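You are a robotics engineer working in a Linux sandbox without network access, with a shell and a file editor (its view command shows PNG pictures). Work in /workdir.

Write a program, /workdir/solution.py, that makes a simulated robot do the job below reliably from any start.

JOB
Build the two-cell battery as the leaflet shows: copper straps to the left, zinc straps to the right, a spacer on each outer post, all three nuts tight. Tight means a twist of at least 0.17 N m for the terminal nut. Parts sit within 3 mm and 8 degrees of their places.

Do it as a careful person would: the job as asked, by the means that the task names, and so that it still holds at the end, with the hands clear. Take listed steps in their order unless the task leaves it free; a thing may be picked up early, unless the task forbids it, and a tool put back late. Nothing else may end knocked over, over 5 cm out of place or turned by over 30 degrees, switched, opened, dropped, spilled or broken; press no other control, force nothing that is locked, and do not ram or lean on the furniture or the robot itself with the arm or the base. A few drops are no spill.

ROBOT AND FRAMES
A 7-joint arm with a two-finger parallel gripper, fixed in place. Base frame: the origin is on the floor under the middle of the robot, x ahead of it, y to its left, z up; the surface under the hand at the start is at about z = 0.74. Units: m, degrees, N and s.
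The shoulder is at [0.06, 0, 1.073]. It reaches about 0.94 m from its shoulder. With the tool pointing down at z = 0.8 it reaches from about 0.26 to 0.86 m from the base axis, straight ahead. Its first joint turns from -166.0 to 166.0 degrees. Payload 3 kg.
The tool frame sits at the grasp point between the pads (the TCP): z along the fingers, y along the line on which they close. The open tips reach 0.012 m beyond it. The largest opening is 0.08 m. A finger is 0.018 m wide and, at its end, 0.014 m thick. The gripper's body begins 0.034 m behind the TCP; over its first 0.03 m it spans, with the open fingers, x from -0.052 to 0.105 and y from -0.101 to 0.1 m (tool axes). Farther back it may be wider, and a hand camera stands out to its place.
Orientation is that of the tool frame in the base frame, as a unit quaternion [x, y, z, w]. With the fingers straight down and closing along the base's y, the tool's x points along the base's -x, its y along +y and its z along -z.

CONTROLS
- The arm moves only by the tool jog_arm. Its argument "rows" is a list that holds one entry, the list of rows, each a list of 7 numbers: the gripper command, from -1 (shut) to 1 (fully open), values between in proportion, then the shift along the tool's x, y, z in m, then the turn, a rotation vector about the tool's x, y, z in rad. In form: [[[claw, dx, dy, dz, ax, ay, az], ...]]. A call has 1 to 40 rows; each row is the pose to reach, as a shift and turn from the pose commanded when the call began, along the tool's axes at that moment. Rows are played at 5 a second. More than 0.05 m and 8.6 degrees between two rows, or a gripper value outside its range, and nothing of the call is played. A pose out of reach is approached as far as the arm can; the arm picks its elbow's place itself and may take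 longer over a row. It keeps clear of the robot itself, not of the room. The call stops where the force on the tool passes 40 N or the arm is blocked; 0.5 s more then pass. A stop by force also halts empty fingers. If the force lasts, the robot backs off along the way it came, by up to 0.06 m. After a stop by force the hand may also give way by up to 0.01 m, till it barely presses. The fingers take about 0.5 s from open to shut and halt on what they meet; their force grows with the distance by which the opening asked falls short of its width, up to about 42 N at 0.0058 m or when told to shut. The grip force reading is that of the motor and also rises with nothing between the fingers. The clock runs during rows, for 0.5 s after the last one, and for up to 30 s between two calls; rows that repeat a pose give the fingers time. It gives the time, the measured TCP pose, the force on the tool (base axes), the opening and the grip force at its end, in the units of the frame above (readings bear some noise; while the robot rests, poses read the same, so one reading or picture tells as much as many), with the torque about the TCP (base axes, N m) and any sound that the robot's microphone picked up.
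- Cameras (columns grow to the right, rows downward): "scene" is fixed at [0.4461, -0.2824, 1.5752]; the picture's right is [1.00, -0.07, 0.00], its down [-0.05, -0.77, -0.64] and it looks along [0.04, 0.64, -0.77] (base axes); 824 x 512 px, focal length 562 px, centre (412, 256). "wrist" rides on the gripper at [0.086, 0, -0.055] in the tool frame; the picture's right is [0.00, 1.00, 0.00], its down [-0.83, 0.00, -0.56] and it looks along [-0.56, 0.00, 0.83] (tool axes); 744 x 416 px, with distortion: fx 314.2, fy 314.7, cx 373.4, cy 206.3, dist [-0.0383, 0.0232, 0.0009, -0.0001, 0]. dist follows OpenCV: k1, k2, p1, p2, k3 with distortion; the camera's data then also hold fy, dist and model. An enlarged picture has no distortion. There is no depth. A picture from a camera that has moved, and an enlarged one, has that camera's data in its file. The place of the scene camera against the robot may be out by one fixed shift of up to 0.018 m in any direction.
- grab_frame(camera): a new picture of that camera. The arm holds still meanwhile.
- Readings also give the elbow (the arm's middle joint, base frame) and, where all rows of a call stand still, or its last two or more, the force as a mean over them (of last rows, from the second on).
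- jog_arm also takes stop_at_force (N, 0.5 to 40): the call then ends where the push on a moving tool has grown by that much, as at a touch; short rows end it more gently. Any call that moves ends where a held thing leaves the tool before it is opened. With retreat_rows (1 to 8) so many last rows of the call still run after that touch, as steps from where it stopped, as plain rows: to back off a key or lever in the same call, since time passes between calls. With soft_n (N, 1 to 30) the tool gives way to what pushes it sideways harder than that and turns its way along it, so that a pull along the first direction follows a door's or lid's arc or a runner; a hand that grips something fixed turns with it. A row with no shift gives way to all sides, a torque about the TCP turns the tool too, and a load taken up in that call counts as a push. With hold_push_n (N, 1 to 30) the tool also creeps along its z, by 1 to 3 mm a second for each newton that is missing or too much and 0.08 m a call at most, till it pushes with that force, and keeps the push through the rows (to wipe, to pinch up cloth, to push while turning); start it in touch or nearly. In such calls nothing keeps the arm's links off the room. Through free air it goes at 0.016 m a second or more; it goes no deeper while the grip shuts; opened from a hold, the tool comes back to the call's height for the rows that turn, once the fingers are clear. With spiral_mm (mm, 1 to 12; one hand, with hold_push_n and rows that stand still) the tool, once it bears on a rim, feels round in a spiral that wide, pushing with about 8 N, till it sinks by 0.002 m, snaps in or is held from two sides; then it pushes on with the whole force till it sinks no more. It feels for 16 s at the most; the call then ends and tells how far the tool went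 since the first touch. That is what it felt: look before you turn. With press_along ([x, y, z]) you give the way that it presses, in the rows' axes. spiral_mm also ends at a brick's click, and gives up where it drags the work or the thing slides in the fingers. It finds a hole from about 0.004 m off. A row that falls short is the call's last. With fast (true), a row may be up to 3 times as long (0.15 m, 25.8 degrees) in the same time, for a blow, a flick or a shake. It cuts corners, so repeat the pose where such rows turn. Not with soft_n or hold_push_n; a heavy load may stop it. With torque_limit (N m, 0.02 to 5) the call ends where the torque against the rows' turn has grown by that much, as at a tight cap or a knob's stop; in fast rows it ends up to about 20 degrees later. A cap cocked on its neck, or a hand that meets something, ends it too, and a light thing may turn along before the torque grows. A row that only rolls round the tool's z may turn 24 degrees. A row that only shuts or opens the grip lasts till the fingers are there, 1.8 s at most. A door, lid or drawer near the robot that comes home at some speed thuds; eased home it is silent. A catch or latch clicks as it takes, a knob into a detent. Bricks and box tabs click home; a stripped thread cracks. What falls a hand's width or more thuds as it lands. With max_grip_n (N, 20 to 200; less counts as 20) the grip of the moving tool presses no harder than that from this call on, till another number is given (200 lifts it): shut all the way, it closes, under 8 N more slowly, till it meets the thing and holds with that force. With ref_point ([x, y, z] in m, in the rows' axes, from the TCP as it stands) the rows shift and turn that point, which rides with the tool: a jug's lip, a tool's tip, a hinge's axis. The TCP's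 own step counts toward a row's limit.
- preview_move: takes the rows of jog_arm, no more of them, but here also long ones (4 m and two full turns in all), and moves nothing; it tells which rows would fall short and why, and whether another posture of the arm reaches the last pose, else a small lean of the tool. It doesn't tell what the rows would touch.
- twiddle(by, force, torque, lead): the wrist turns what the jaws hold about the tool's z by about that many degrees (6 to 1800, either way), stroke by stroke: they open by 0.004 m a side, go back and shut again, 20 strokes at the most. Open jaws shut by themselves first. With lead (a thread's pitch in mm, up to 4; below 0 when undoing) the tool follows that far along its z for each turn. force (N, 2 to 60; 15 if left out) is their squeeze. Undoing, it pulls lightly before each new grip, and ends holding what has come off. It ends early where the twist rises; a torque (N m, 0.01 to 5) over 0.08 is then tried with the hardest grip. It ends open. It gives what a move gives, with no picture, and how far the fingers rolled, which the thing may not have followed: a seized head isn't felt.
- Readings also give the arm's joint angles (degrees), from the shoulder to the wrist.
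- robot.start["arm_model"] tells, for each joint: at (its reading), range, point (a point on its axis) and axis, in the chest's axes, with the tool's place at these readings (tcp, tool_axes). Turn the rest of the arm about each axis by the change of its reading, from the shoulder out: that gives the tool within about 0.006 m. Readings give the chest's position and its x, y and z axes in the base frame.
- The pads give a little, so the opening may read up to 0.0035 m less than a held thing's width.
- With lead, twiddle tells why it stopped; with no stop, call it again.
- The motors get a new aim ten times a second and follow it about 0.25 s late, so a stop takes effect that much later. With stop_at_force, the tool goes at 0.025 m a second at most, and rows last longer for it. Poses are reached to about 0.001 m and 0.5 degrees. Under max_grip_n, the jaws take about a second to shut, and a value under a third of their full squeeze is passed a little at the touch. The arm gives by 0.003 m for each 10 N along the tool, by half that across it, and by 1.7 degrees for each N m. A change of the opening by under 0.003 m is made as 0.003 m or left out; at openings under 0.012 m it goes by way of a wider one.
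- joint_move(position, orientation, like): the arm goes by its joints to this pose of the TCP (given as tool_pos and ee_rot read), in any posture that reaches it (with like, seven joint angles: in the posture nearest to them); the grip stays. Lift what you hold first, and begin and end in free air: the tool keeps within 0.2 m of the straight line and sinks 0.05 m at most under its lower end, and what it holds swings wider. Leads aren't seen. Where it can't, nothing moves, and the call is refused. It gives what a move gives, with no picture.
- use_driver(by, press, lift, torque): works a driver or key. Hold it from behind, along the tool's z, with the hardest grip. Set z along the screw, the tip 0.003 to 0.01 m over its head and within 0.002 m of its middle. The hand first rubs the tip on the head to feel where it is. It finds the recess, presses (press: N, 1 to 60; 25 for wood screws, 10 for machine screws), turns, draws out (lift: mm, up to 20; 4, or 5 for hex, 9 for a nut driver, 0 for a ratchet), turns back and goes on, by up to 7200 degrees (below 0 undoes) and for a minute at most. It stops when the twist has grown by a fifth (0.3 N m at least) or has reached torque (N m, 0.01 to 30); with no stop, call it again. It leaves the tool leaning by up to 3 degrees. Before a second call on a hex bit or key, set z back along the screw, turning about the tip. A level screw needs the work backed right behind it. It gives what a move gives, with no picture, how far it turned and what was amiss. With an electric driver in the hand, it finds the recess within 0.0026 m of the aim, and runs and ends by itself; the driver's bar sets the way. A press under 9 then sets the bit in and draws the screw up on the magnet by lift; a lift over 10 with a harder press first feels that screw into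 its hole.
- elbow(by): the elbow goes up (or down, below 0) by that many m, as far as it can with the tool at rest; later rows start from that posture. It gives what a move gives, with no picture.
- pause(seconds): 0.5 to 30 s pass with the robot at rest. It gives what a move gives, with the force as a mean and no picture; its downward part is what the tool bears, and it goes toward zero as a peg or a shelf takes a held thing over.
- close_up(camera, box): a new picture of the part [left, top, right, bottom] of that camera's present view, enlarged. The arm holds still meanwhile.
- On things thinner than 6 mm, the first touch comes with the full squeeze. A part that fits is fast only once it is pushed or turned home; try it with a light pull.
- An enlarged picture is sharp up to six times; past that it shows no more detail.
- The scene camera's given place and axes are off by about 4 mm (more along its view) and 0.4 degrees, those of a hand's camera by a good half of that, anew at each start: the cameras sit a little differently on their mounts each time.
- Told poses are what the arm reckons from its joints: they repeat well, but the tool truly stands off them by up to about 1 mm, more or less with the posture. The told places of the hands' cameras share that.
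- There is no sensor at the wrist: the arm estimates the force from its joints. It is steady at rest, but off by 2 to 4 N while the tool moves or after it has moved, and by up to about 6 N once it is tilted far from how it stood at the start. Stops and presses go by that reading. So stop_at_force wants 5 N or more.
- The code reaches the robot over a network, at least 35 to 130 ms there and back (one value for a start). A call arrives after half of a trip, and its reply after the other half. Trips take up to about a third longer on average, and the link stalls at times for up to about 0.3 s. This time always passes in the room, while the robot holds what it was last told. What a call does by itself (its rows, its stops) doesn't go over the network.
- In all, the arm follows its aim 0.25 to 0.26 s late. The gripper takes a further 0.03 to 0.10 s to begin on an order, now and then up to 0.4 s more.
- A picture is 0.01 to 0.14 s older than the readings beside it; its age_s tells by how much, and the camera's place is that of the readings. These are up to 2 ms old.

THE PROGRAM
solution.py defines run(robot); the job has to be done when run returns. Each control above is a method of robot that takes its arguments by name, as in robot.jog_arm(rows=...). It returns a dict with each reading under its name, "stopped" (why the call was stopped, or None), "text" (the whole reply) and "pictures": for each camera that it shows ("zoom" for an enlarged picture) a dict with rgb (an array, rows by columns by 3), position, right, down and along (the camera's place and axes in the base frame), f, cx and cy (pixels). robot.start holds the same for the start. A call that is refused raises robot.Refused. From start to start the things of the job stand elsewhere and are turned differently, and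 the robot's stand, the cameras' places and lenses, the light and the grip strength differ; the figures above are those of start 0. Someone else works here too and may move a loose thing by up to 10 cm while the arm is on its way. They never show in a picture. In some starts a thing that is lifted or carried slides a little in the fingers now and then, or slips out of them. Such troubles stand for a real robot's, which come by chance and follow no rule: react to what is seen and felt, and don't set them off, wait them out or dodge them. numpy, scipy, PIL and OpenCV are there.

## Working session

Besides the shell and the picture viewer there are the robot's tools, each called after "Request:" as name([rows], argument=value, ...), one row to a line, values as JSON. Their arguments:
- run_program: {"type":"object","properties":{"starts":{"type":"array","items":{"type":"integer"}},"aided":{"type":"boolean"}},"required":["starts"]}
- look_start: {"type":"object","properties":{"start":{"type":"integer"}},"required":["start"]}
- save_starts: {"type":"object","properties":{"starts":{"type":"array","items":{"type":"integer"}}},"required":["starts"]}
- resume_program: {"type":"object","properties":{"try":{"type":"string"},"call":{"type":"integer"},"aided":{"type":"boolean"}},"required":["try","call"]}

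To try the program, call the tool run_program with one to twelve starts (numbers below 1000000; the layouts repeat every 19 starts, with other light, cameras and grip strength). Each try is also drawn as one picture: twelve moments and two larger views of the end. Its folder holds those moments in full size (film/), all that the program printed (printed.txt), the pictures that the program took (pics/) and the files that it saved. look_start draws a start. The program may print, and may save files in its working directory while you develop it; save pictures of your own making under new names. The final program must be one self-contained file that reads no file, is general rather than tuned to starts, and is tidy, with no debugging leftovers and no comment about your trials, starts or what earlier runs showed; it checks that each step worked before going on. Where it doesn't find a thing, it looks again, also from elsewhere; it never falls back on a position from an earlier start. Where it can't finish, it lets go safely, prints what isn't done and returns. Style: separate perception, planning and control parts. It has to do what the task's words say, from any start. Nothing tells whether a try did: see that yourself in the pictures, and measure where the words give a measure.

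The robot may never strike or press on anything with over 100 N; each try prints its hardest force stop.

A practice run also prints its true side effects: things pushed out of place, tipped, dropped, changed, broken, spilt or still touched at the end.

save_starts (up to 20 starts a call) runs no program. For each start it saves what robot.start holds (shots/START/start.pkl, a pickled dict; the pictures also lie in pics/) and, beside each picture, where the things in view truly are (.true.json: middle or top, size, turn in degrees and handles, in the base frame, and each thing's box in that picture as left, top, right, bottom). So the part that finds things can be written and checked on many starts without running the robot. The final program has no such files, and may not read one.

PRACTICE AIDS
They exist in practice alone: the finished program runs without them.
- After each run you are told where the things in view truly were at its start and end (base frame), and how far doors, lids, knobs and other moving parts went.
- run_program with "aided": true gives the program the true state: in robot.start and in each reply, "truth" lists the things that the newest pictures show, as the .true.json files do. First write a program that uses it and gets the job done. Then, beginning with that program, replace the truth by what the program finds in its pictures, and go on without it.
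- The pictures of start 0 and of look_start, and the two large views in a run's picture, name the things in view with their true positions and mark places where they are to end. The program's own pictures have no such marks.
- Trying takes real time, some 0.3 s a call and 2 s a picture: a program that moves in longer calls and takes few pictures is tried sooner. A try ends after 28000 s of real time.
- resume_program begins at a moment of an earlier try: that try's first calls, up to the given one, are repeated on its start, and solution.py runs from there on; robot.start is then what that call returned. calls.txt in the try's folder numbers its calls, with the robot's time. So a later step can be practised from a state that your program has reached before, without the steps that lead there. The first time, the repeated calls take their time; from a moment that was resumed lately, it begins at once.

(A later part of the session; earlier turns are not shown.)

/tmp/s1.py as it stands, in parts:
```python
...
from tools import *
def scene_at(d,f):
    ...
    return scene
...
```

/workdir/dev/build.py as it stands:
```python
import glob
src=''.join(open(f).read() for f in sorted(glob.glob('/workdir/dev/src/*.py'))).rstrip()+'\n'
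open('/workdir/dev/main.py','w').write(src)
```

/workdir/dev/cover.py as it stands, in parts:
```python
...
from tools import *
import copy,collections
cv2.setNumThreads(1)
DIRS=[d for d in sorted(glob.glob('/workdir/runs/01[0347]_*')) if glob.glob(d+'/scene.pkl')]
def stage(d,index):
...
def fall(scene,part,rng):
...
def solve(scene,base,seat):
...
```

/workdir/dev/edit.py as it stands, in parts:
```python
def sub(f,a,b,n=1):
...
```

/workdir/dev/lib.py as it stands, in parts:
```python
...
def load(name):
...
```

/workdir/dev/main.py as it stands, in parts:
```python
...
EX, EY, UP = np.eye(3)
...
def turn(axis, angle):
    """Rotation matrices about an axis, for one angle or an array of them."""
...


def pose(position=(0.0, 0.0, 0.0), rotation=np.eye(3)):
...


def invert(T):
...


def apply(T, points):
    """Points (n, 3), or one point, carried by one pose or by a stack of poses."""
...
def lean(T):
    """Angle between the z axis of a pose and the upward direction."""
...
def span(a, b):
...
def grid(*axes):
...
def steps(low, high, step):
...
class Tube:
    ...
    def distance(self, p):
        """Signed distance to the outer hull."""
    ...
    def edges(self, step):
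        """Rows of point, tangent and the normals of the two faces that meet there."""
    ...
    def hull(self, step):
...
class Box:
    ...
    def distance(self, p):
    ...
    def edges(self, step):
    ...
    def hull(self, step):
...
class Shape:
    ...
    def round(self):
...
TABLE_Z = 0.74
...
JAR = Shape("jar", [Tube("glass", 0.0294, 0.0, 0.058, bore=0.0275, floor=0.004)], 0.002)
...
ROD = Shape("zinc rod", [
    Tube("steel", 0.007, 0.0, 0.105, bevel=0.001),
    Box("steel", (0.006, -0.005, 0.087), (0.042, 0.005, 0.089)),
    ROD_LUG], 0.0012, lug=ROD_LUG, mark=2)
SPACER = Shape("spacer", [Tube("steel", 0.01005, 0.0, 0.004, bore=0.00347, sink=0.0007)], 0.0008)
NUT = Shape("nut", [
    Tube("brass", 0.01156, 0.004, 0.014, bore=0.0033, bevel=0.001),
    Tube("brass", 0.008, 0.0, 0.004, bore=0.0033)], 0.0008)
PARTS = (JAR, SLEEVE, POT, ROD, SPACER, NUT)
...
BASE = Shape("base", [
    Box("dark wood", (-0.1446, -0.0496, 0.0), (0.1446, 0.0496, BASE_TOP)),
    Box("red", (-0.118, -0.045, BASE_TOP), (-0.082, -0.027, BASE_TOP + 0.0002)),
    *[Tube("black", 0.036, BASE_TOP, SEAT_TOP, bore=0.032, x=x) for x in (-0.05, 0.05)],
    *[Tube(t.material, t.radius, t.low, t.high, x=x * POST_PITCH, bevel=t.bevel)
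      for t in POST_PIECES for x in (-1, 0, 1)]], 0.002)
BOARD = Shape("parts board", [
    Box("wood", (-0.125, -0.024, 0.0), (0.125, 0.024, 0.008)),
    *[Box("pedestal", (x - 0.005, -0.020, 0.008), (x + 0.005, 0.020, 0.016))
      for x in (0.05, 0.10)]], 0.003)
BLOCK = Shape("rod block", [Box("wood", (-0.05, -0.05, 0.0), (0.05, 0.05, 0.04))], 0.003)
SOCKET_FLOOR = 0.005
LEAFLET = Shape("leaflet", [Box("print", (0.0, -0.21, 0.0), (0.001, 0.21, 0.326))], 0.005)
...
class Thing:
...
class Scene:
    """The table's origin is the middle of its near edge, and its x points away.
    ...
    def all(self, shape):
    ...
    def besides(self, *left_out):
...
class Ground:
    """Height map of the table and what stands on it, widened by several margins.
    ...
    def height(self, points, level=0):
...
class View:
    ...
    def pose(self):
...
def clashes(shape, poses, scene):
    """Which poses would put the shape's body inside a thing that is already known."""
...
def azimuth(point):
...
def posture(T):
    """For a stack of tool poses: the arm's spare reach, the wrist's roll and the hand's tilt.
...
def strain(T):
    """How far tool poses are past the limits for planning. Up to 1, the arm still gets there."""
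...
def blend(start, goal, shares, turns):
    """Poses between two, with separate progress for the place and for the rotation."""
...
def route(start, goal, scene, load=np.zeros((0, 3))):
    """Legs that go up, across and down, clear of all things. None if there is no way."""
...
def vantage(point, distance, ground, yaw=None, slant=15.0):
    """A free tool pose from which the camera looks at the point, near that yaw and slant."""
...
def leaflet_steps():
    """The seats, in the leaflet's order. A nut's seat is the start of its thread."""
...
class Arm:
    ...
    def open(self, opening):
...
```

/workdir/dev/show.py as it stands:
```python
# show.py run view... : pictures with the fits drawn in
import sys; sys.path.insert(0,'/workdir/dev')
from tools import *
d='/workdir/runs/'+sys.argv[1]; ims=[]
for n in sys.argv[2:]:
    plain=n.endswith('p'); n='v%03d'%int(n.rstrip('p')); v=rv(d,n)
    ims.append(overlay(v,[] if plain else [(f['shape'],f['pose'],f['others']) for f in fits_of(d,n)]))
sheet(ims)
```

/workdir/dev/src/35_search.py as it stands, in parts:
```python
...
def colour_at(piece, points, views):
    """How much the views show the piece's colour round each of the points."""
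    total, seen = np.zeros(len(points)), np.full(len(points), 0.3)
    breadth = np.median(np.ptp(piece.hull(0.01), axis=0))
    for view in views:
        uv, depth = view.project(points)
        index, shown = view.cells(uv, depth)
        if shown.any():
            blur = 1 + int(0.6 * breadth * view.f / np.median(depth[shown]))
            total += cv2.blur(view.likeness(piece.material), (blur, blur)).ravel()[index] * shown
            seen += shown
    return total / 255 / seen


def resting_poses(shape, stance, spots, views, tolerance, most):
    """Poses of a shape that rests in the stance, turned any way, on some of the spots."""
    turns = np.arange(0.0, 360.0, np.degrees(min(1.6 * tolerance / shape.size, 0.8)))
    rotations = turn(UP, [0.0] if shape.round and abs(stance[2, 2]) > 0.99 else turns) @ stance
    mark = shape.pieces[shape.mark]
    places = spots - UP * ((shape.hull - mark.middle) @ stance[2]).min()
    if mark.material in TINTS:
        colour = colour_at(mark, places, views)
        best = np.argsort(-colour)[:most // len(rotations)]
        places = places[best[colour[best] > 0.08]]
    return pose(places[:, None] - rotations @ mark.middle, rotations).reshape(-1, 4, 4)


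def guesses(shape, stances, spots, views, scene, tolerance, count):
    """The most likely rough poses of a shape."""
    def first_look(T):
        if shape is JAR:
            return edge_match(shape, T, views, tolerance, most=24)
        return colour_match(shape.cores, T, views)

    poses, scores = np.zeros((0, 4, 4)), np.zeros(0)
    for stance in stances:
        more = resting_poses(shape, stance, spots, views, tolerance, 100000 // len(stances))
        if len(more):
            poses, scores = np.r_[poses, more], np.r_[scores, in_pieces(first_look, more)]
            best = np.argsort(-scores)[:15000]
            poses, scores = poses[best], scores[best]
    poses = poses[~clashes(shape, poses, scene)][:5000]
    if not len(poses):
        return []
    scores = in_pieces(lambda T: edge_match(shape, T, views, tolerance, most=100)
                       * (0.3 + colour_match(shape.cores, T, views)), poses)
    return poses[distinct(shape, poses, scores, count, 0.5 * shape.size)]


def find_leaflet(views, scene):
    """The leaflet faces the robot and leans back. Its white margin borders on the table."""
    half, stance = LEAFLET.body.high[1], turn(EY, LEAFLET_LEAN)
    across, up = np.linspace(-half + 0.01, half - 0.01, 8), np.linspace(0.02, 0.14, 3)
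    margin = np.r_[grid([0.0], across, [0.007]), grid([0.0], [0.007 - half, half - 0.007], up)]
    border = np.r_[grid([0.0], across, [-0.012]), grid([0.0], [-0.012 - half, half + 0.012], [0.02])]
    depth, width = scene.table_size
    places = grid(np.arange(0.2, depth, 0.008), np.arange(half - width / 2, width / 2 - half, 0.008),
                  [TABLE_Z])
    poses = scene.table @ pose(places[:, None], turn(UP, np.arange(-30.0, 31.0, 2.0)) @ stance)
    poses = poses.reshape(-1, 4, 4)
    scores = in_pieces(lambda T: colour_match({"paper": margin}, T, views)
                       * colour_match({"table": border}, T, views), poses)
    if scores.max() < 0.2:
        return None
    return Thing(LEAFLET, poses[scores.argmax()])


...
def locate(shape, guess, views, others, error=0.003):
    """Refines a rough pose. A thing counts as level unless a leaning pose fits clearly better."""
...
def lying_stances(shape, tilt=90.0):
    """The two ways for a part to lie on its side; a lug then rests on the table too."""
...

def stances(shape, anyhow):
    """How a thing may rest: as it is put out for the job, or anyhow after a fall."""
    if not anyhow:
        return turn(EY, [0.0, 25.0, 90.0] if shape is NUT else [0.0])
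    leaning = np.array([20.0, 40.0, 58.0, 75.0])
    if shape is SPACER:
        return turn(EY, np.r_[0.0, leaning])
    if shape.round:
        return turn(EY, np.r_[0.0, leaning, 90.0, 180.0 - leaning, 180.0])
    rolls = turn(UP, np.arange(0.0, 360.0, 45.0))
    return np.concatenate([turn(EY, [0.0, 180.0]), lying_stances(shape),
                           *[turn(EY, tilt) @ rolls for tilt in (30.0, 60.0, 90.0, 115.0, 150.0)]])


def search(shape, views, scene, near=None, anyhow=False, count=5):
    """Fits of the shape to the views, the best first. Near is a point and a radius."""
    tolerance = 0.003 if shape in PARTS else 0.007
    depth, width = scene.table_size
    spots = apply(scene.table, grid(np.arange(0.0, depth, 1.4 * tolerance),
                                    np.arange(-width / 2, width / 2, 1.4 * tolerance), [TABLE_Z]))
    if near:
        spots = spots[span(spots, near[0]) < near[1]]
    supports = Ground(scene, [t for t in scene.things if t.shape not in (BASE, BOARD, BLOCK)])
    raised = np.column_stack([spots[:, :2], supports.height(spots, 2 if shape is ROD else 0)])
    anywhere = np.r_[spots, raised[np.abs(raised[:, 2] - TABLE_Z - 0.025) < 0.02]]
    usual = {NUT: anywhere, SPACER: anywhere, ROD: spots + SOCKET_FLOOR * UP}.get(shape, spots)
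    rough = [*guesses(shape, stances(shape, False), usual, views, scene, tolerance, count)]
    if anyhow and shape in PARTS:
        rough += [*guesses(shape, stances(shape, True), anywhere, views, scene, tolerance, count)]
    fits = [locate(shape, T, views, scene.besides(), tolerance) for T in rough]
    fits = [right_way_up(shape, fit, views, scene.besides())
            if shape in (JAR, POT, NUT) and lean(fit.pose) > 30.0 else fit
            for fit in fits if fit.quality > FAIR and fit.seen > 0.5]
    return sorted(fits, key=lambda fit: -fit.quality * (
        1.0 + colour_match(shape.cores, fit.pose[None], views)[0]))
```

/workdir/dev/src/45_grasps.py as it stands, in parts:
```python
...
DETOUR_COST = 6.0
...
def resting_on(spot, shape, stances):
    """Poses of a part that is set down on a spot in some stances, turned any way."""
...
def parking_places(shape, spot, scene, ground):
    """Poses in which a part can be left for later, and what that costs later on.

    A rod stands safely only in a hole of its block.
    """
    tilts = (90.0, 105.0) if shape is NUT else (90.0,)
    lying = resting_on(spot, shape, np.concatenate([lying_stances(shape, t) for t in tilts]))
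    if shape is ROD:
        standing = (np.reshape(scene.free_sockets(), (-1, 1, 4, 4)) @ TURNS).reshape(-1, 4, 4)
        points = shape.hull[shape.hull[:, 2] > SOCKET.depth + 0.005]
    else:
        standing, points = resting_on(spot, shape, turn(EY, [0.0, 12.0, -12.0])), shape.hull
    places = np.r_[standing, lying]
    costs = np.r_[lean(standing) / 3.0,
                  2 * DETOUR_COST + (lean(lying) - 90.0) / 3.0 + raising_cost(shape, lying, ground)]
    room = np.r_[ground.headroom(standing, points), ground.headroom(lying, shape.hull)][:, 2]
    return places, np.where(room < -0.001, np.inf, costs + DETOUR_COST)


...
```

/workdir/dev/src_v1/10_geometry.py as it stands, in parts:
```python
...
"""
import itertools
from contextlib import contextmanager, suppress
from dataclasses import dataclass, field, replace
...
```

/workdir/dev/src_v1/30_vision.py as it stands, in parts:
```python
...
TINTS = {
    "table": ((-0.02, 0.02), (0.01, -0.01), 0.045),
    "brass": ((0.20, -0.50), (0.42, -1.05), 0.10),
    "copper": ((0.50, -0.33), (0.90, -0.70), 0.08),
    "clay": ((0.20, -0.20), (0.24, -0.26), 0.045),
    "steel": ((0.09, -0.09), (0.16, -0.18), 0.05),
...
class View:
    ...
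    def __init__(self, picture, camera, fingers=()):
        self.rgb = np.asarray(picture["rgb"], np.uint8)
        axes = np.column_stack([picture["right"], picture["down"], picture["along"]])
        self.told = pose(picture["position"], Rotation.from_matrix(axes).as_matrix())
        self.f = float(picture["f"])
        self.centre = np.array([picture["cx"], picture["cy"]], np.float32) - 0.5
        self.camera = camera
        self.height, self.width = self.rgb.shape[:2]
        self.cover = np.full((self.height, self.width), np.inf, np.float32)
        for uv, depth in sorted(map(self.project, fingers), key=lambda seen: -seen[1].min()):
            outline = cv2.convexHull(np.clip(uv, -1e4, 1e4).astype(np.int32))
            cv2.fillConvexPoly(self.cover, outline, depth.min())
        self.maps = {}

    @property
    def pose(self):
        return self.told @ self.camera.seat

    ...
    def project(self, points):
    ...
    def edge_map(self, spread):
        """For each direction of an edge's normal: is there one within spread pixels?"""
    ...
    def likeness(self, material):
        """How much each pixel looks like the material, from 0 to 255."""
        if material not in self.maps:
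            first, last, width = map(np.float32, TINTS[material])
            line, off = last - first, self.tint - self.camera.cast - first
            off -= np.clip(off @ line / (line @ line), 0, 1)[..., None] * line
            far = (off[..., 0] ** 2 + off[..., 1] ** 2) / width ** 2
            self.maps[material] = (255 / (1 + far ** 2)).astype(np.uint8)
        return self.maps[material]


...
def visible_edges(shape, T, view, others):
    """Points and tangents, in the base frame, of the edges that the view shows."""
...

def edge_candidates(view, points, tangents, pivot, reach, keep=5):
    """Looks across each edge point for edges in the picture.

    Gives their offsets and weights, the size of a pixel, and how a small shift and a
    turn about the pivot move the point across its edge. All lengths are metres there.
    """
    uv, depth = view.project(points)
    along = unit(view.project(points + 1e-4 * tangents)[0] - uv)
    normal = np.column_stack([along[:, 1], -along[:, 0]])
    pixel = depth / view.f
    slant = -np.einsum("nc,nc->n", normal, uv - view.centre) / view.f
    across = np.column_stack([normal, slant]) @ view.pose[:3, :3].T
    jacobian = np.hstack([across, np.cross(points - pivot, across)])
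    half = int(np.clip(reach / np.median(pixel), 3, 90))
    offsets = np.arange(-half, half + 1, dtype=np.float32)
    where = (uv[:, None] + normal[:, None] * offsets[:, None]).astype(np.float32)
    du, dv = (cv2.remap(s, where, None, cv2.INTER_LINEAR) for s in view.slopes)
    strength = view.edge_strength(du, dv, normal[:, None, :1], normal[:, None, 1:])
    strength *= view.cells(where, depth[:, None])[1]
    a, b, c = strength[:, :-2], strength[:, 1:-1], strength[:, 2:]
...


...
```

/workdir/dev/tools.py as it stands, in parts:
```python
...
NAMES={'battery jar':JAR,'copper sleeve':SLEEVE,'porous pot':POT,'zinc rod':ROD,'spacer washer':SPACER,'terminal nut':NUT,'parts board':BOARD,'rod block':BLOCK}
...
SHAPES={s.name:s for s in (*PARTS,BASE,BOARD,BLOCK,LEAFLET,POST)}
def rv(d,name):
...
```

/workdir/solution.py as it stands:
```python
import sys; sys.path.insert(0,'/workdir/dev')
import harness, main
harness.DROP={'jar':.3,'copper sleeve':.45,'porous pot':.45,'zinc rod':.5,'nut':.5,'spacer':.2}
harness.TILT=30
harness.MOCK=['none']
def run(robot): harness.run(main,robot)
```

```bash
cd /workdir; cat > /tmp/r59.py <<'E'
import sys; sys.path.insert(0,'/tmp')
from s1 import *
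d='/workdir/runs/021_start59'
print(sorted(glob.glob(d+'/scene_*'))[-6:])
scene=scene_at(d,'scene_165.pkl')
scene.things=[t for t in scene.things if t.settled or t.shape is not POT]
v=rv(d,'v039'); T=v.tool@pose(rotation=turn(EY,30.)); T[:3,3]=[0.2938, 0.4559, 0.859]
print(posture(T[None]),strain(T[None]))
T=v.tool@pose(rotation=turn(EY,-30.)); T[:3,3]=[0.2938, 0.4559, 0.859]
print(posture(T[None]),strain(T[None]))
for a in (30.,-30.):
    T=v.tool@pose(rotation=turn(EY,a)); T[:3,3]=[0.2938, 0.4559, 0.859]
    p=np.array([.269,.441,.77])
    for yaw in azimuth(p)+np.array([-30,60]):
        g=vantage(p,.3,Ground(scene),yaw); print(a,g is not None, route(T,g,scene) is not None)
        s=np.linspace(0,1,11); P=blend(T,g,s,s); print(strain(P).round(2), posture(P)[0].round(3))
E
python /tmp/r59.py
```

```text
['/workdir/runs/021_start59/scene_165.pkl', '/workdir/runs/021_start59/scene_173.pkl', '/workdir/runs/021_start59/scene_37.pkl', '/workdir/runs/021_start59/scene_54.pkl', '/workdir/runs/021_start59/scene_72.pkl', '/workdir/runs/021_start59/scene_84.pkl']
(array([0.0131]), array([77.7573]), array([74.6976])) [1.8698]
(array([0.2484]), array([77.9841]), array([14.7016])) [-4.1298]
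30.0 True True
[ 1.87  1.31  0.76  0.2  -0.35 -0.91 -1.46 -2.02 -2.57 -3.13 -3.68] [0.013 0.044 0.074 0.102 0.129 0.153 0.175 0.196 0.214 0.233 0.25 ]
30.0 True True
[ 1.87  1.11  0.36 -0.39 -1.12 -1.82 -2.49 -3.09 -3.55 -3.78 -3.68] [0.013 0.048 0.082 0.113 0.142 0.167 0.19  0.211 0.232 0.253 0.273]
-30.0 True True
[-4.13 -4.09 -4.04 -4.   -3.95 -3.91 -3.86 -3.82 -3.77 -3.73 -3.68] [0.248 0.25  0.251 0.252 0.253 0.254 0.254 0.253 0.253 0.252 0.25 ]
-30.0 True True
[-4.13 -4.28 -4.35 -4.26 -4.18 -4.1  -4.02 -3.95 -3.87 -3.8  -3.68] [0.248 0.253 0.257 0.26  0.263 0.266 0.268 0.27  0.271 0.272 0.273]
```

```bash
cd /workdir; cat > /tmp/r59.py <<'E'
import sys; sys.path.insert(0,'/tmp')
from s1 import *
d='/workdir/runs/021_start59'
scene=scene_at(d,'scene_173.pkl')
for t in scene.things: print(t.shape.name,t.pose[:3,3],t.settled)
v=rv(d,'v039')
for a in (28,30.,31,32,34):
    T=v.tool@pose(rotation=turn(EY,a)); T[:3,3]=[0.2938, 0.4559, 0.859]
    p=np.array([.269,.441,.77]); print(T[:3,2])
    for yaw in azimuth(p)+np.array([-30,60]):
        g=vantage(p,.3,Ground(scene),yaw); r=route(T,g,scene); print(a,g is not None, r is not None, r and (r[1][0,2,3], strain(r[1]).max(), strain(T[None])))
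E
python /tmp/r59.py
```

```text
leaflet [0.6792 0.446  0.74  ] False
base [0.5288 0.2748 0.74  ] True
rod block [0.7167 0.2473 0.7404] False
parts board [0.4369 0.1721 0.7397] False
zinc rod [0.6802 0.2473 0.7453] False
zinc rod [0.7192 0.283  0.745 ] False
nut [0.3707 0.1363 0.7409] False
nut [0.3511 0.3278 0.7408] False
nut [0.298  0.2882 0.7404] False
spacer [0.4726 0.1368 0.7579] False
spacer [0.5079 0.1014 0.758 ] False
jar [0.494  0.3099 0.7526] True
jar [0.5643 0.2382 0.7526] True
copper sleeve [0.4938 0.3099 0.7564] True
copper sleeve [0.5638 0.2397 0.7563] True
porous pot [0.4945 0.3091 0.7562] True
[-0.8293 -0.4732 -0.2974]
28 True True (np.float64(0.9166720072749435), np.float64(1.6697685572252225), array([1.6698]))
28 True True (np.float64(0.9166720072749435), np.float64(1.6697685572252225), array([1.6698]))
[-0.8377 -0.4782 -0.2639]
30.0 True True (np.float64(0.9186555340103516), np.float64(1.8697643296613164), array([1.8698]))
30.0 True True (np.float64(0.9186555340103516), np.float64(1.8697643296613164), array([1.8698]))
[-0.8415 -0.4805 -0.247 ]
31 True False None
31 True False None
[-0.845  -0.4827 -0.2301]
32 True False None
32 True False None
[-0.8514 -0.4866 -0.196 ]
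34 True False None
34 True False None
```

```bash
cd /workdir/dev; cp -r src src_v2; cat edit.py; python - <<'E'
from edit import sub
sub('35_search.py','''    """Poses of a shape that rests in the stance, turned any way, on some of the spots."""
''','''    """Batches of poses of a shape that rests in the stance, turned any way, on likely spots."""
''')
sub('35_search.py','''    return pose(places[:, None] - rotations @ mark.middle, rotations).reshape(-1, 4, 4)
''','''    for first in range(0, len(places), 1000):
        batch = places[first:first + 1000, None] - rotations @ mark.middle
        yield pose(batch, rotations).reshape(-1, 4, 4)
''')
sub('35_search.py','''        more = resting_poses(shape, stance, spots, views, tolerance, 100000 // len(stances))
        if len(more):
''','''        for more in resting_poses(shape, stance, spots, views, tolerance, 100000 // len(stances)):
''')
sub('35_search.py','''def stances(shape, anyhow):
    """How a thing may rest: as it is put out for the job, or anyhow after a fall."""
    if not anyhow:
        return turn(EY, [0.0, 25.0, 90.0] if shape is NUT else [0.0])
    leaning = np.array([20.0, 40.0, 58.0, 75.0])
    if shape is SPACER:
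        return turn(EY, np.r_[0.0, leaning])
    if shape.round:
        return turn(EY, np.r_[0.0, leaning, 90.0, 180.0 - leaning, 180.0])
    rolls = turn(UP, np.arange(0.0, 360.0, 45.0))
    return np.concatenate([turn(EY, [0.0, 180.0]), lying_stances(shape),
                           *[turn(EY, tilt) @ rolls for tilt in (30.0, 60.0, 90.0, 115.0, 150.0)]])
''','''def fallen_stances(shape):
    """How a part may come to rest in the open after a fall."""
    if shape.round:
        return turn(EY, {SPACER: [0.0], NUT: [0.0, 25.0, 90.0, 180.0]}.get(shape, [0, 90, 180]))
    rolls = turn(UP, np.arange(0.0, 360.0, 45.0))
    return np.concatenate([turn(EY, [0.0, 150.0, 180.0]), lying_stances(shape),
                           turn(EY, 90.0) @ rolls])


def leaning_stances(shape):
    """How a part may come to rest against another thing."""
    if shape.round:
        tilts = np.array([20.0, 40.0, 58.0, 75.0])
        return turn(EY, tilts if shape is SPACER else np.r_[tilts, 180.0 - tilts])
    rolls = turn(UP, np.arange(0.0, 360.0, 45.0))
    return np.concatenate([turn(EY, tilt) @ rolls for tilt in (30.0, 60.0, 75.0, 115.0, 150.0)])


def table_spots(scene, step):
    """Points on the table's top, but for those under the leaflet."""
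    depth, half = scene.table_size / [1, 2]
    spots = apply(scene.table, grid(steps(0.0, depth, step), steps(-half, half, step), [TABLE_Z]))
    leaflet = Ground(replace(scene, things=scene.all(LEAFLET)), walls=TABLE_Z)
    return spots[leaflet.height(spots, 2) < TABLE_Z + 0.002]
''')
old=open('src/35_search.py').read(); a=old.index('    depth, width = scene.table_size\n    spots = apply(scene.table, grid(np.arange(0.0, depth, 1.4'); b=old.index('    fits = [locate(shape, T, views, scene.besides(), tolerance)')
sub('35_search.py',old[a:b],'''    spots = table_spots(scene, 1.4 * tolerance)
    if near:
        spots = spots[span(spots, near[0]) < near[1]]
    supports = Ground(scene, [t for t in scene.things if t.shape not in (BASE, BOARD, BLOCK)])
    raised = np.column_stack([spots[:, :2], supports.height(spots, 2 if shape is ROD else 0)])
    anywhere = np.r_[spots, raised[np.abs(raised[:, 2] - TABLE_Z - 0.025) < 0.02]]
    usual = {NUT: anywhere, SPACER: anywhere, ROD: spots + SOCKET_FLOOR * UP}.get(shape, spots)
    chances = [(turn(EY, [0.0, 25.0, 90.0] if shape is NUT else [0.0]), usual)]
    if anyhow and shape in PARTS:
        gaps = [other.distance(apply(invert(T), anywhere)) for other, T in scene.besides()]
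        chances += [(fallen_stances(shape), anywhere),
                    (leaning_stances(shape), anywhere[np.min(gaps, axis=0) < 1.3 * shape.size])]
    rough = [T for stances, places in chances
             for T in guesses(shape, stances, places, views, scene, tolerance, count)]
''')
E
python build.py; cat > /tmp/s67.py <<'E'
import sys; sys.path.insert(0,'/tmp')
from s1 import *
import resource
d='/workdir/runs/021_start67'
scene=scene_at(d,'scene_32.pkl'); 
scene.things=[t for t in scene.things if t.shape is not JAR]
base=scene.all(BASE)[0]
scene.things.append(Thing(JAR,base.pose@leaflet_steps()[0].pose,True))
vs=[rv(d,'v%03d'%k) for k in range(17,23)]; t0=time.time()
fits=search(JAR,vs,scene,None,True,4); print(time.time()-t0,resource.getrusage(0).ru_maxrss/1024)
for x in fits: print('%.2f %.1f %d %.0f'%(x.quality,x.seen,x.count,lean(x.pose)),apply(x.pose,JAR.middle))
E
python /tmp/s67.py
```

```text
def sub(f,a,b,n=1):
    p='/workdir/dev/src/'+f; s=open(p).read(); assert s.count(a)>=1,(f,a)
    if n==1: assert s.count(a)==1,(f,a,s.count(a))
    open(p,'w').write(s.replace(a,b))
142.2194881439209 241.8125
0.81 3.5 1100 0 [0.4587 0.3455 0.7813]
0.59 3.5 1115 5 [0.46   0.3413 0.7842]
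0.51 3.3 780 72 [0.4943 0.186  0.7609]
0.50 3.5 796 68 [0.4789 0.1972 0.7735]
0.49 3.0 702 93 [0.5342 0.3806 0.7693]
```

```bash
cd /workdir; python dev/show.py 021_start67 19p 18p 11p 12p; python - <<'E'
import pickle
for n in (11,12,19,20):
    print([(t['centre'],t['tilt'],t.get('yaw')) for t in pickle.load(open('/workdir/runs/021_start67/v%03d.pkl'%n,'rb'))['truth'] if t['name']=='battery jar'])
E
```

```text
[([0.176, 0.472, 0.769], 90, 170.0), ([0.115, 0.462, 0.769], 0, 111.0)]
[([0.176, 0.472, 0.769], 90, 170.0), ([0.115, 0.462, 0.769], 0, 111.0)]
[([0.194, 0.469, 0.77], 90, 171.0), ([0.459, 0.345, 0.781], 0, 80.0)]
[([0.194, 0.469, 0.77], 90, 171.0), ([0.459, 0.345, 0.781], 0, 80.0)]
```

View /tmp/m.png

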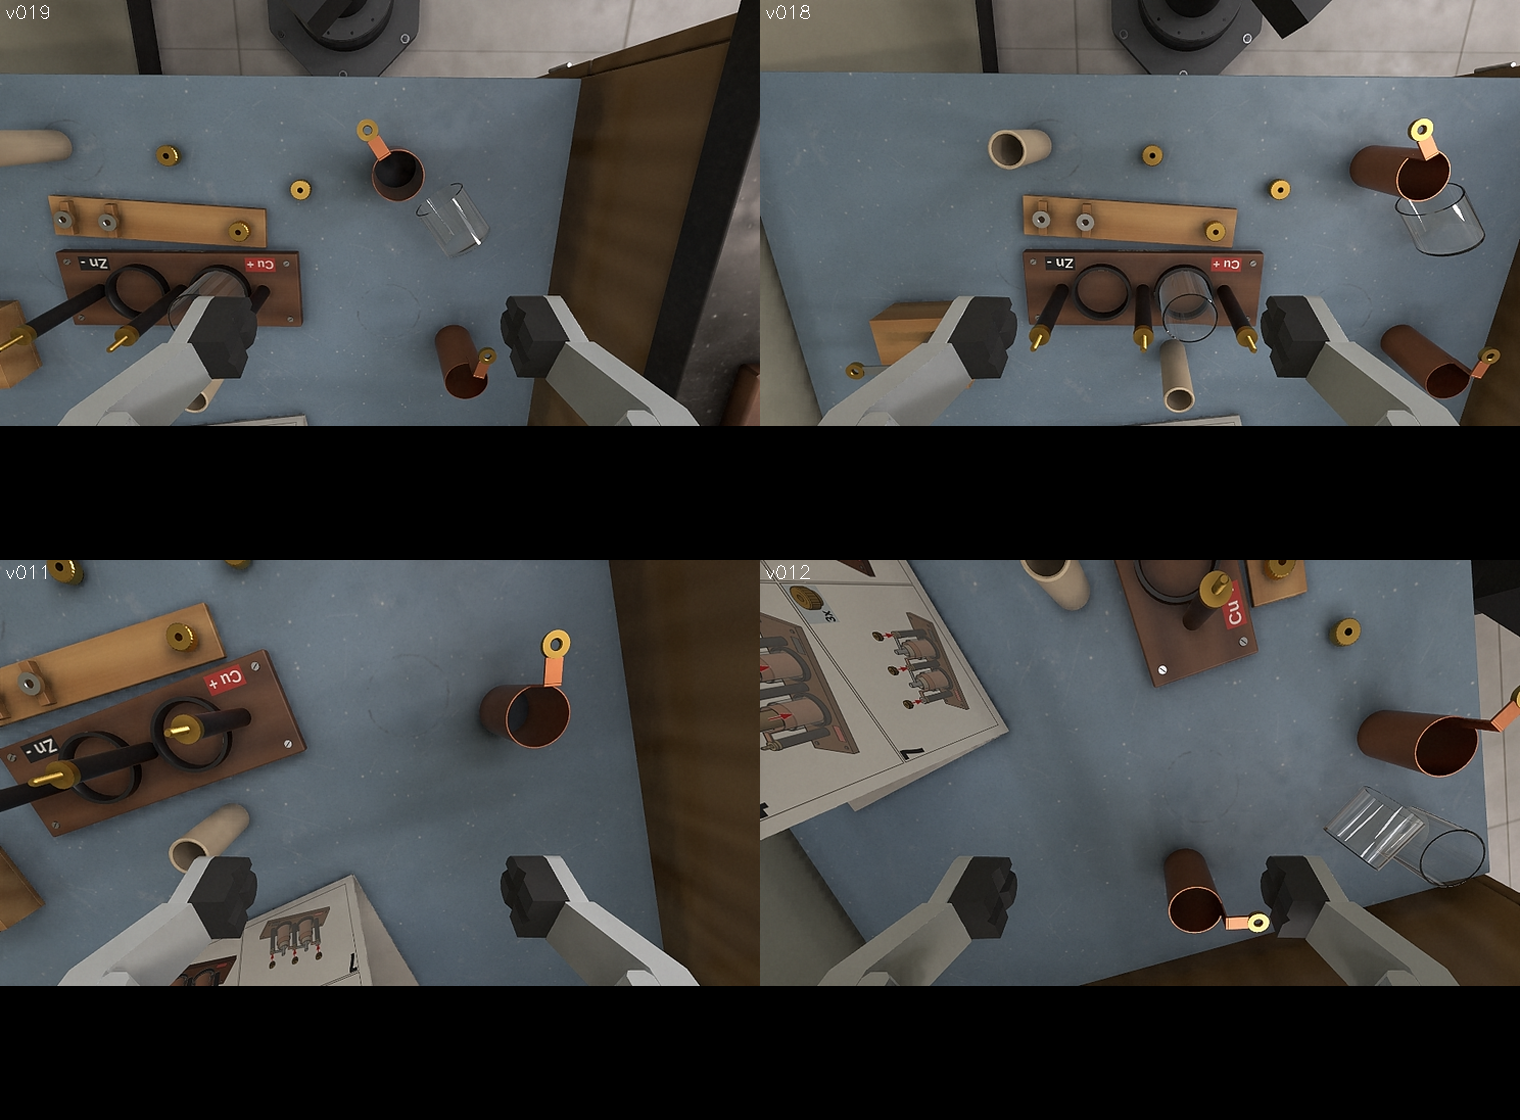

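```bash
cd /workdir/dev; python - <<'E'
from edit import sub
sub('10_geometry.py','import itertools\n','import copy\nimport itertools\n')
sub('30_vision.py','''        for uv, depth in sorted(map(self.project, fingers), key=lambda seen: -seen[1].min()):
            outline = cv2.convexHull(np.clip(uv, -1e4, 1e4).astype(np.int32))
            cv2.fillConvexPoly(self.cover, outline, depth.min())
        self.maps = {}
''','''        for uv, depth in sorted(map(self.project, fingers), key=lambda seen: -seen[1].min()):
            self.hide(uv, depth.min())
        self.maps = {}

    def hide(self, uv, depth):
        outline = cv2.convexHull(np.clip(uv, -1e4, 1e4).astype(np.int32))
        cv2.fillConvexPoly(self.cover, outline, depth)
''')
sub('30_vision.py','''        """How much each pixel looks like the material, from 0 to 255."""
        if material not in self.maps:
''','''        """How much each pixel looks like the material, from 0 to 255. Glass shows as edges."""
        if material == "glass":
            return self.edge_map(2).max(axis=0).reshape(self.cover.shape) * np.isinf(self.cover)
        if material not in self.maps:
''')
sub('30_vision.py','''def edge_candidates(''','''def unexplained(view, scene):
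    """A copy of the view that hides the edges of the known things, and the leaflet's print."""
    rest, lines = copy.copy(view), np.zeros(view.cover.shape, np.uint8)
    for thing in scene.things:
        points, tangents, _ = visible_edges(thing.shape, thing.pose, view, scene.besides(thing))
        ends = points[:, None] + thing.shape.step * np.array([[-0.6], [0.6]]) * tangents[:, None]
        cv2.polylines(lines, np.rint(view.project(ends)[0]).astype(np.int32), False, 1, 5)
    rest.cover = np.where(lines, np.float32(0.0), view.cover)
    for leaflet in scene.all(LEAFLET):
        uv, depth = view.project(apply(leaflet.pose, LEAFLET.hull))
        if (depth > 0.03).any():
            rest.hide(uv[depth > 0.03], 0.0)
    return rest


def edge_candidates(''')
sub('35_search.py','''    """How much the views show the piece's colour round each of the points."""
    total, seen = np.zeros(len(points)), np.full(len(points), 0.3)
    breadth = np.median(np.ptp(piece.hull(0.01), axis=0))
''','''    """How much the views show the piece's material round each of the points."""
    total, seen = np.zeros(len(points)), np.full(len(points), 0.3)
    breadth = np.median(np.ptp(piece.hull(0.01), axis=0)) * (0.6 if piece.material in TINTS else 1.3)
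''')
sub('35_search.py','int(0.6 * breadth * view.f','int(breadth * view.f')
sub('35_search.py','''    if mark.material in TINTS:
        colour = colour_at(mark, places, views)
        best = np.argsort(-colour)[:most // len(rotations)]
        places = places[best[colour[best] > 0.08]]
''','''    likely = colour_at(mark, places, views)
    best = np.argsort(-likely)[:most // len(rotations)]
    places = places[best[likely[best] > (0.08 if mark.material in TINTS else 0.0)]]
''')
sub('35_search.py','''    poses, scores = np.zeros((0, 4, 4)), np.zeros(0)
    for stance in stances:
        for more in resting_poses(shape, stance, spots, views, tolerance, 100000 // len(stances)):
''','''    poses, scores = np.zeros((0, 4, 4)), np.zeros(0)
    most = (300000 if shape is JAR else 100000) // len(stances)
    for stance in stances:
        for more in resting_poses(shape, stance, spots, views, tolerance, most):
''')
sub('35_search.py','''    if anyhow and shape in PARTS:
        gaps''','''    if anyhow and shape in PARTS:
        views = [unexplained(view, scene) for view in views]
        gaps''')
E
python build.py; python /tmp/s67.py
```

```text
14.171865224838257 249.46484375
0.63 2.2 704 89 [0.193  0.4695 0.7697]
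0.63 2.1 667 88 [0.1931 0.4689 0.7701]
```

```bash
cd /workdir/dev; cat > regress.py <<'E'
import sys,re,os; sys.path.insert(0,'/workdir/dev')
from tools import *
TN={v.name:k for k,v in NAMES.items()}
def scene_at(d,f):
    sc=pickle.load(open(f'{d}/{f}','rb'))
    return Scene(sc['table'],sc['size'],[Thing(SHAPES[n],T,s) for (n,T),s in zip(sc['things'],sc.get('settled',[False]*99))],list(sc.get('sockets',[])))
def cases(pattern):
    for d in sorted(glob.glob(pattern)):
        if not os.path.exists(d+'/log.txt'): continue
        views=[]; n=0; fresh=True
        nums=sorted(int(f.split('_')[-1][:-4]) for f in glob.glob(d+'/scene_*.pkl'))
        for line in open(d+'/log.txt'):
            m=re.match(r'#(\d+) look (v\d+) f=(\d+)',line)
            if m:
                n=int(m[1])
                if not fresh or int(m[3])>340: views=[]
                fresh=True
                if int(m[3])<340: views.append(m[2])
            m=re.match(r'  search (.*?) anyhow (.*)',line)
            if m:
                fresh=False
                f=re.match(r'q([\d.]+) s([\d.]+) \[(.*?)\] l(\d+) TRUTH d=\[(.*?)\] tilt (\d+)',m[2])
                later=[k for k in nums if k>=n]
                if f and later and later[0]-n<3 and len(views) in (2,6): yield d,SHAPES[m[1]],list(views),'scene_%d.pkl'%later[0],np.array(f[3].split(),float),float(f[1]),float(f[4]),np.linalg.norm(np.array(f[5].split(),float))
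if __name__=='__main__':
    k=int(sys.argv[1]); cs=[c for p in sys.argv[2:] for c in cases('/workdir/runs/%s_*'%p)]
    for d,shape,names,f,at,q,l,err in cs[k::2]:
        scene=scene_at(d,f); c=[t for t in scene.all(shape) if np.linalg.norm(t.pose[:3,3]-at)<.004]
        if not c: continue
        scene.things.remove(c[0]); vs=[rv(d,n) for n in names]; t0=time.time()
        near=(apply(c[0].pose,shape.middle)+[.05,.05,0],.22) if len(vs)==2 else None
        fits=[x for x in search(shape,vs,scene,near,True,4) if not clashes(shape,x.pose[None],scene)[0]]
        def e(T):
            P=apply(T,shape.hull); mid=(P.min(0)+P.max(0))/2
            if shape.lug and lean(T)<10: mid=apply(T,(shape.hull.min(0)+shape.hull.max(0))/2)
            return min([(round(1000*np.linalg.norm(mid-t['centre'])),t['tilt']) for v in vs for t in v.truth or [] if t['name']==TN[shape.name]]+[(999,0)])
        print(d[-11:],names[0],shape.name[-6:],'old q%.2f l%.0f e%.0f'%(q,l,err),'| new',' '.join('q%.2f l%.0f e%d/%d;'%(x.quality,lean(x.pose),*e(x.pose)) for x in fits[:2]),'%.0fs'%(time.time()-t0),flush=True)
E
(OMP_NUM_THREADS=1 python regress.py 0 017 020 021 > /tmp/rg0.txt 2>&1 &) ; OMP_NUM_THREADS=1 timeout 560 python regress.py 1 017 020 021 > /tmp/rg1.txt 2>&1; sleep 5; sort /tmp/rg0.txt /tmp/rg1.txt
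```

```text
017_start40 v011 jar old q0.58 l121 e276 | new q0.62 l142 e307/132; q0.54 l142 e301/132; 5s
017_start40 v014 jar old q0.57 l153 e369 | new q0.61 l159 e362/132; q0.56 l156 e365/132; 6s
017_start40 v022 jar old q0.79 l0 e2 | new q0.83 l0 e2/0; q0.83 l0 e2/0; 6s
017_start40 v025 jar old q0.72 l122 e241 | new q0.59 l58 e234/0; 4s
017_start42 v024 sleeve old q0.81 l89 e14 | new q0.81 l89 e14/90; q0.82 l89 e35/90; 3s
017_start49 v022 sleeve old q0.55 l78 e6 | new q0.68 l76 e7/76; q0.60 l77 e6/76; 12s
017_start49 v032 jar old q0.74 l18 e2 | new q0.79 l16 e6/19; q0.78 l19 e2/19; 4s
020_start59 v017 sleeve old q0.73 l0 e1 | new q0.73 l0 e1/0; 4s
020_start59 v024 sleeve old q0.70 l89 e11 | new q0.70 l89 e11/90; 5s
020_start59 v034 us pot old q0.94 l101 e3 | new q0.95 l79 e3/78; q0.95 l101 e3/78; 4s
020_start61 v028 us pot old q0.51 l74 e20 | new q0.91 l46 e1/46; q0.91 l46 e1/46; 3s
020_start63 v017 sleeve old q0.78 l0 e2 | new q0.78 l0 e2/0; q0.78 l0 e2/0; 6s
020_start63 v037 us pot old q0.87 l90 e1 | new q0.87 l90 e1/90; q0.87 l90 e1/90; 4s
020_start63 v041 us pot old q0.80 l90 e1 | new q0.80 l90 e1/90; q0.80 l90 e1/90; 4s
020_start63 v079 nut old q0.79 l0 e0 | new q0.79 l0 e0/0; q0.79 l0 e0/0; 2s
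020_start63 v088 nut old q0.58 l104 e114 | new  4s
020_start65 v021 sleeve old q0.77 l0 e1 | new q0.77 l0 e1/0; q0.74 l0 e1/0; 5s
020_start65 v024 sleeve old q0.77 l0 e1 | new q0.77 l0 e1/0; 7s
020_start65 v031 us pot old q0.83 l89 e1 | new q0.79 l91 e1/90; q0.79 l91 e1/90; 3s
020_start65 v045 us pot old q0.90 l90 e1 | new q0.90 l90 e1/90; q0.90 l90 e1/90; 2s
020_start67 v011 jar old q0.87 l0 e0 | new q0.87 l0 e0/0; q0.87 l0 e0/0; 6s
020_start68 v011 sleeve old q0.75 l90 e7 | new q0.76 l90 e7/90; q0.49 l82 e8/90; 6s
020_start68 v037 us pot old q0.89 l85 e3 | new q0.87 l95 e3/85; q0.87 l95 e3/85; 4s
020_start68 v062 nut old q0.58 l157 e1 | new q0.65 l94 e1/90; q0.65 l94 e1/90; 2s
020_start68 v073 nut old q0.66 l92 e2 | new q0.65 l92 e2/90; q0.68 l0 e2/90; 3s
020_start68 v076 nut old q0.78 l0 e2 | new q0.78 l0 e2/180; q0.78 l0 e2/180; 2s
020_start68 v083 nut old q0.87 l0 e2 | new q0.87 l0 e2/180; q0.87 l0 e2/180; 3s
021_start59 v021 sleeve old q0.72 l89 e7 | new q0.72 l89 e7/90; q0.55 l89 e16/90; 4s
021_start59 v031 us pot old q0.96 l78 e3 | new q0.96 l101 e3/78; q0.96 l79 e3/78; 4s
021_start61 v028 us pot old q0.92 l47 e1 | new q0.93 l47 e1/48; q0.93 l47 e1/48; 3s
021_start61 v037 spacer old q0.88 l0 e3 | new q0.62 l67 e88/0; q0.63 l31 e92/0; 3s
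021_start61 v045  board old q0.78 l0 e1 | new q0.80 l0 e1/0; q0.65 l0 e16/0; 1s
021_start61 v045 spacer old q0.88 l0 e2 | new q0.63 l67 e91/0; q0.56 l63 e98/0; 3s
021_start65 v021 sleeve old q0.76 l0 e1 | new q0.76 l0 e1/0; 6s
021_start65 v028 us pot old q0.82 l90 e2 | new q0.82 l90 e2/90; q0.82 l90 e2/90; 2s
021_start65 v035 us pot old q0.89 l90 e2 | new q0.89 l90 e2/90; q0.89 l90 e2/90; 2s
021_start65 v057 nc rod old q0.58 l90 e16 | new  3s
021_start67 v011 jar old q0.62 l157 e300 | new  4s
021_start70 v014 jar old q0.66 l93 e1 | new q0.70 l94 e4/90; q0.69 l96 e2/90; 5s
```

```bash
cd /workdir/dev; python - <<'E'
from edit import sub
sub('35_search.py','''    if anyhow and shape in PARTS:
        views = [unexplained(view, scene) for view in views]
        gaps''','''    if anyhow and shape is JAR:
        views = [unexplained(view, scene) for view in views]
    if anyhow and shape in PARTS:
        gaps''')
E
python build.py; cp /tmp/rg0.txt /tmp/rgA0.txt; cp /tmp/rg1.txt /tmp/rgA1.txt
(OMP_NUM_THREADS=1 python regress.py 0 017 020 021 > /tmp/rg0.txt 2>&1 &) ; OMP_NUM_THREADS=1 timeout 560 python regress.py 1 017 020 021 > /tmp/rg1.txt 2>&1; sleep 15; sort /tmp/rg0.txt /tmp/rg1.txt | grep -v " jar "
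```

```text
017_start42 v024 sleeve old q0.81 l89 e14 | new q0.81 l89 e14/90; q0.82 l89 e35/90; 4s
017_start49 v022 sleeve old q0.55 l78 e6 | new q0.58 l77 e6/76; q0.54 l77 e6/76; 15s
020_start59 v017 sleeve old q0.73 l0 e1 | new q0.73 l0 e1/0; 5s
020_start59 v024 sleeve old q0.70 l89 e11 | new q0.70 l89 e11/90; 4s
020_start59 v034 us pot old q0.94 l101 e3 | new q0.94 l79 e3/78; q0.94 l78 e3/78; 3s
020_start61 v028 us pot old q0.51 l74 e20 | new q0.90 l46 e1/46; q0.90 l46 e1/46; 3s
020_start63 v017 sleeve old q0.78 l0 e2 | new q0.78 l0 e2/0; q0.78 l0 e2/0; 5s
020_start63 v037 us pot old q0.87 l90 e1 | new q0.87 l90 e1/90; q0.87 l90 e1/90; 4s
020_start63 v041 us pot old q0.80 l90 e1 | new q0.80 l90 e1/90; q0.80 l90 e1/90; 3s
020_start63 v079 nut old q0.79 l0 e0 | new q0.79 l0 e0/0; q0.79 l0 e0/0; 3s
020_start63 v088 nut old q0.58 l104 e114 | new q0.58 l86 e114/0; q0.64 l75 e114/0; 5s
020_start65 v021 sleeve old q0.77 l0 e1 | new q0.77 l0 e1/0; q0.74 l0 e1/0; 5s
020_start65 v024 sleeve old q0.77 l0 e1 | new q0.77 l0 e1/0; 6s
020_start65 v031 us pot old q0.83 l89 e1 | new q0.79 l91 e1/90; q0.79 l91 e1/90; 3s
020_start65 v045 us pot old q0.90 l90 e1 | new q0.90 l90 e1/90; q0.90 l90 e1/90; 2s
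020_start68 v011 sleeve old q0.75 l90 e7 | new q0.75 l90 e7/90; q0.52 l83 e8/90; 6s
020_start68 v037 us pot old q0.89 l85 e3 | new q0.90 l96 e3/85; q0.90 l96 e3/85; 4s
020_start68 v062 nut old q0.58 l157 e1 | new q0.65 l94 e1/90; q0.65 l94 e1/90; 3s
020_start68 v073 nut old q0.66 l92 e2 | new q0.65 l92 e2/90; q0.68 l0 e2/90; 3s
020_start68 v076 nut old q0.78 l0 e2 | new q0.78 l0 e2/180; q0.78 l0 e2/180; 3s
020_start68 v083 nut old q0.87 l0 e2 | new q0.87 l0 e2/180; q0.87 l0 e2/180; 3s
021_start59 v021 sleeve old q0.72 l89 e7 | new q0.72 l89 e7/90; q0.55 l89 e16/90; 5s
021_start59 v031 us pot old q0.96 l78 e3 | new q0.96 l78 e3/78; q0.96 l102 e3/78; 4s
021_start61 v028 us pot old q0.92 l47 e1 | new q0.92 l47 e1/48; q0.92 l47 e1/48; 3s
021_start61 v037 spacer old q0.88 l0 e3 | new q0.88 l0 e3/0; q0.88 l0 e1/0; 2s
021_start61 v045  board old q0.78 l0 e1 | new q0.80 l0 e1/0; q0.65 l0 e16/0; 1s
021_start61 v045 spacer old q0.88 l0 e2 | new q0.88 l0 e2/0; q0.88 l0 e2/0; 2s
021_start65 v021 sleeve old q0.76 l0 e1 | new q0.76 l0 e1/0; 5s
021_start65 v028 us pot old q0.82 l90 e2 | new q0.82 l90 e2/90; q0.82 l90 e2/90; 2s
021_start65 v035 us pot old q0.89 l90 e2 | new q0.89 l90 e2/90; q0.89 l90 e2/90; 2s
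021_start65 v057 nc rod old q0.58 l90 e16 | new q0.53 l89 e19/90; q0.49 l88 e78/90; 4s
```

```bash
cd /workdir/dev; python - <<'E'
from edit import sub
sub('45_grasps.py','''        standing, points = resting_on(spot, shape, turn(EY, [0.0, 12.0, -12.0])), shape.hull
    places = np.r_[standing, lying]
    costs = np.r_[lean(standing) / 3.0,
''','''        leans = [0.0, 12.0, -12.0] + [180.0] * shape.round
        standing, points = resting_on(spot, shape, turn(EY, leans)), shape.hull
    places = np.r_[standing, lying]
    costs = np.r_[np.minimum(lean(standing) / 3.0, 5 * DETOUR_COST),
''')
E
python build.py; cat > /tmp/s70.py <<'E'
import sys; sys.path.insert(0,'/tmp')
from s1 import *
from cover import solve
d='/workdir/runs/021_start70'
scene=scene_at(d,'scene_85.pkl'); base=scene.all(BASE)[0]; t0=time.time()
print(solve(scene,base,leaflet_steps()[1]),time.time()-t0)
E
cat cover.py | head -70; python /tmp/s70.py
```

```text
"""Offline: random fallen poses, planned to the seat with perfect execution."""
import sys; sys.path.insert(0,'/workdir/dev')
from tools import *
import copy,collections
cv2.setNumThreads(1)
DIRS=[d for d in sorted(glob.glob('/workdir/runs/01[0347]_*')) if glob.glob(d+'/scene.pkl')]
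def stage(d,index):
    scene,_=load_scene(d); base=scene.all(BASE)[0]; base.settled=True; seats=leaflet_steps()
    for seat in seats[:index]:
        c=[t for t in scene.all(seat.shape) if not t.settled]
        if not c: return None
        t=min(c,key=lambda t:span(t.pose[:3,3],SHOULDER))
        if t.shape is ROD: scene.sockets.append(t.pose)
        t.pose=base.pose@seat.pose; t.settled=True
    c=[t for t in scene.all(seats[index].shape) if not t.settled]
    if not c: return None
    for t in c[1:]: t.settled=True
    return scene,base,seats[index],c[0]
def fall(scene,part,rng):
    sh=part.shape; g=Ground(scene,[part]); p0=part.pose[:3,3].copy()
    if sh is ROD: scene.sockets.append(part.pose.copy())
    depth,half=scene.table_size/[1,2]
    def ok(T):
        c=apply(invert(scene.table),apply(T,sh.middle))
        P=apply(T,sh.skin[::3]); h=g.height(P); h=np.where(h>1.5,TABLE_Z,h)
        return .01<c[0]<depth-.01 and abs(c[1])<half-.01 and (P[:,2]-h).min()>-.0015
    for _ in range(300):
        u=rng.random()
        st=lying_stances(sh)[rng.integers(2)]
        if sh is NUT and u<.6 or sh is JAR and u<.15: st=turn(EY,180.)
        if sh is SPACER: st=np.eye(3)
        spot=np.r_[p0[:2]+rng.normal(size=2)*.05,TABLE_Z]
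        if sh in(NUT,SPACER): spot[2]=min(g.height(spot),TABLE_Z+.013)
        T=resting_on(spot,sh,st[None])[rng.integers(24)]
        if not ok(T): continue
        if sh.round and abs(lean(T)-90)<5 and rng.random()<.6:
            d=np.cross(UP,T[:3,2])*rng.choice([-1,1])
            for k in range(60):
                if not ok(shifted(T,d*.002)): break
                T=shifted(T,d*.002)
            c=apply(invert(scene.table),apply(T,sh.middle))
            if not(.013<c[0]<depth-.013 and abs(c[1])<half-.013): continue
        part.pose=T; return True
def solve(scene,base,seat):
    out=[]
    for k in range(10):
        t=plan_step(seat,base.pose,scene) or plan_step(seat,base.pose,scene,True)
        if t is None:
            part=scene.loose(seat.shape)[0]; st=plan_push(part,scene)
            if st is None or out.count('push')>=4: return out+['NONE'],False
            out.append('push'); d=unit((st[1]-st[0])[:3,3])
            part.pose=shifted(part.pose,d*PUSH); continue
        out.append('%s%s%.0f>%.0f(%.0f)'%('' if t.part.shape is seat.shape else t.part.shape.name+' ','S' if t.seat else 'p',lean(t.part.pose),lean(t.target),t.cost))
        g=Ground(scene,[t.part]); a=t.part.pose@t.grip; b=shifted(t.target,UP*(CARRY_Z-apply(t.target,t.part.shape.hull)[:,2].min()))@t.grip
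        home=pose(apply(scene.table,(.2,0,1.0)),hand_rotation(azimuth(apply(scene.table,(.2,0,1.0)))))
        if route(home,backed_off(a),scene) is None: return out+['NOROUTE1'],False
        if route(a,b,replace(scene,things=[x for x in scene.things if x is not t.part]),apply(invert(t.grip),t.part.shape.hull)) is None: return out+['NOROUTE2'],False
        if t.seat: return out,True
        t.part.pose=upright(t.target,np.zeros(3)) if lean(t.target)<20 else t.target
    return out+['LOOP'],False
def case(index,seed):
    rng=np.random.default_rng(seed*100+index)
    while True:
        d=DIRS[rng.integers(len(DIRS))]; s=stage(d,index)
        if s and fall(s[0],s[3],rng): return d,*s
if __name__=='__main__':
    n=int(sys.argv[1])
    for index in map(int,sys.argv[2:]):
        good=0
        for seed in range(n):
(['p180>180(38)', 'p180>90(26)', 'p90>0(11)', 'S0>0(2)'], True) 7.043572187423706
```

```bash
cd /workdir; cp dev/stub.py solution.py; cat solution.py
```

```text
import sys; sys.path.insert(0,'/workdir/dev')
import harness, main
harness.DROP={}
harness.MOCK=None
def run(robot): harness.run(main,robot)
```

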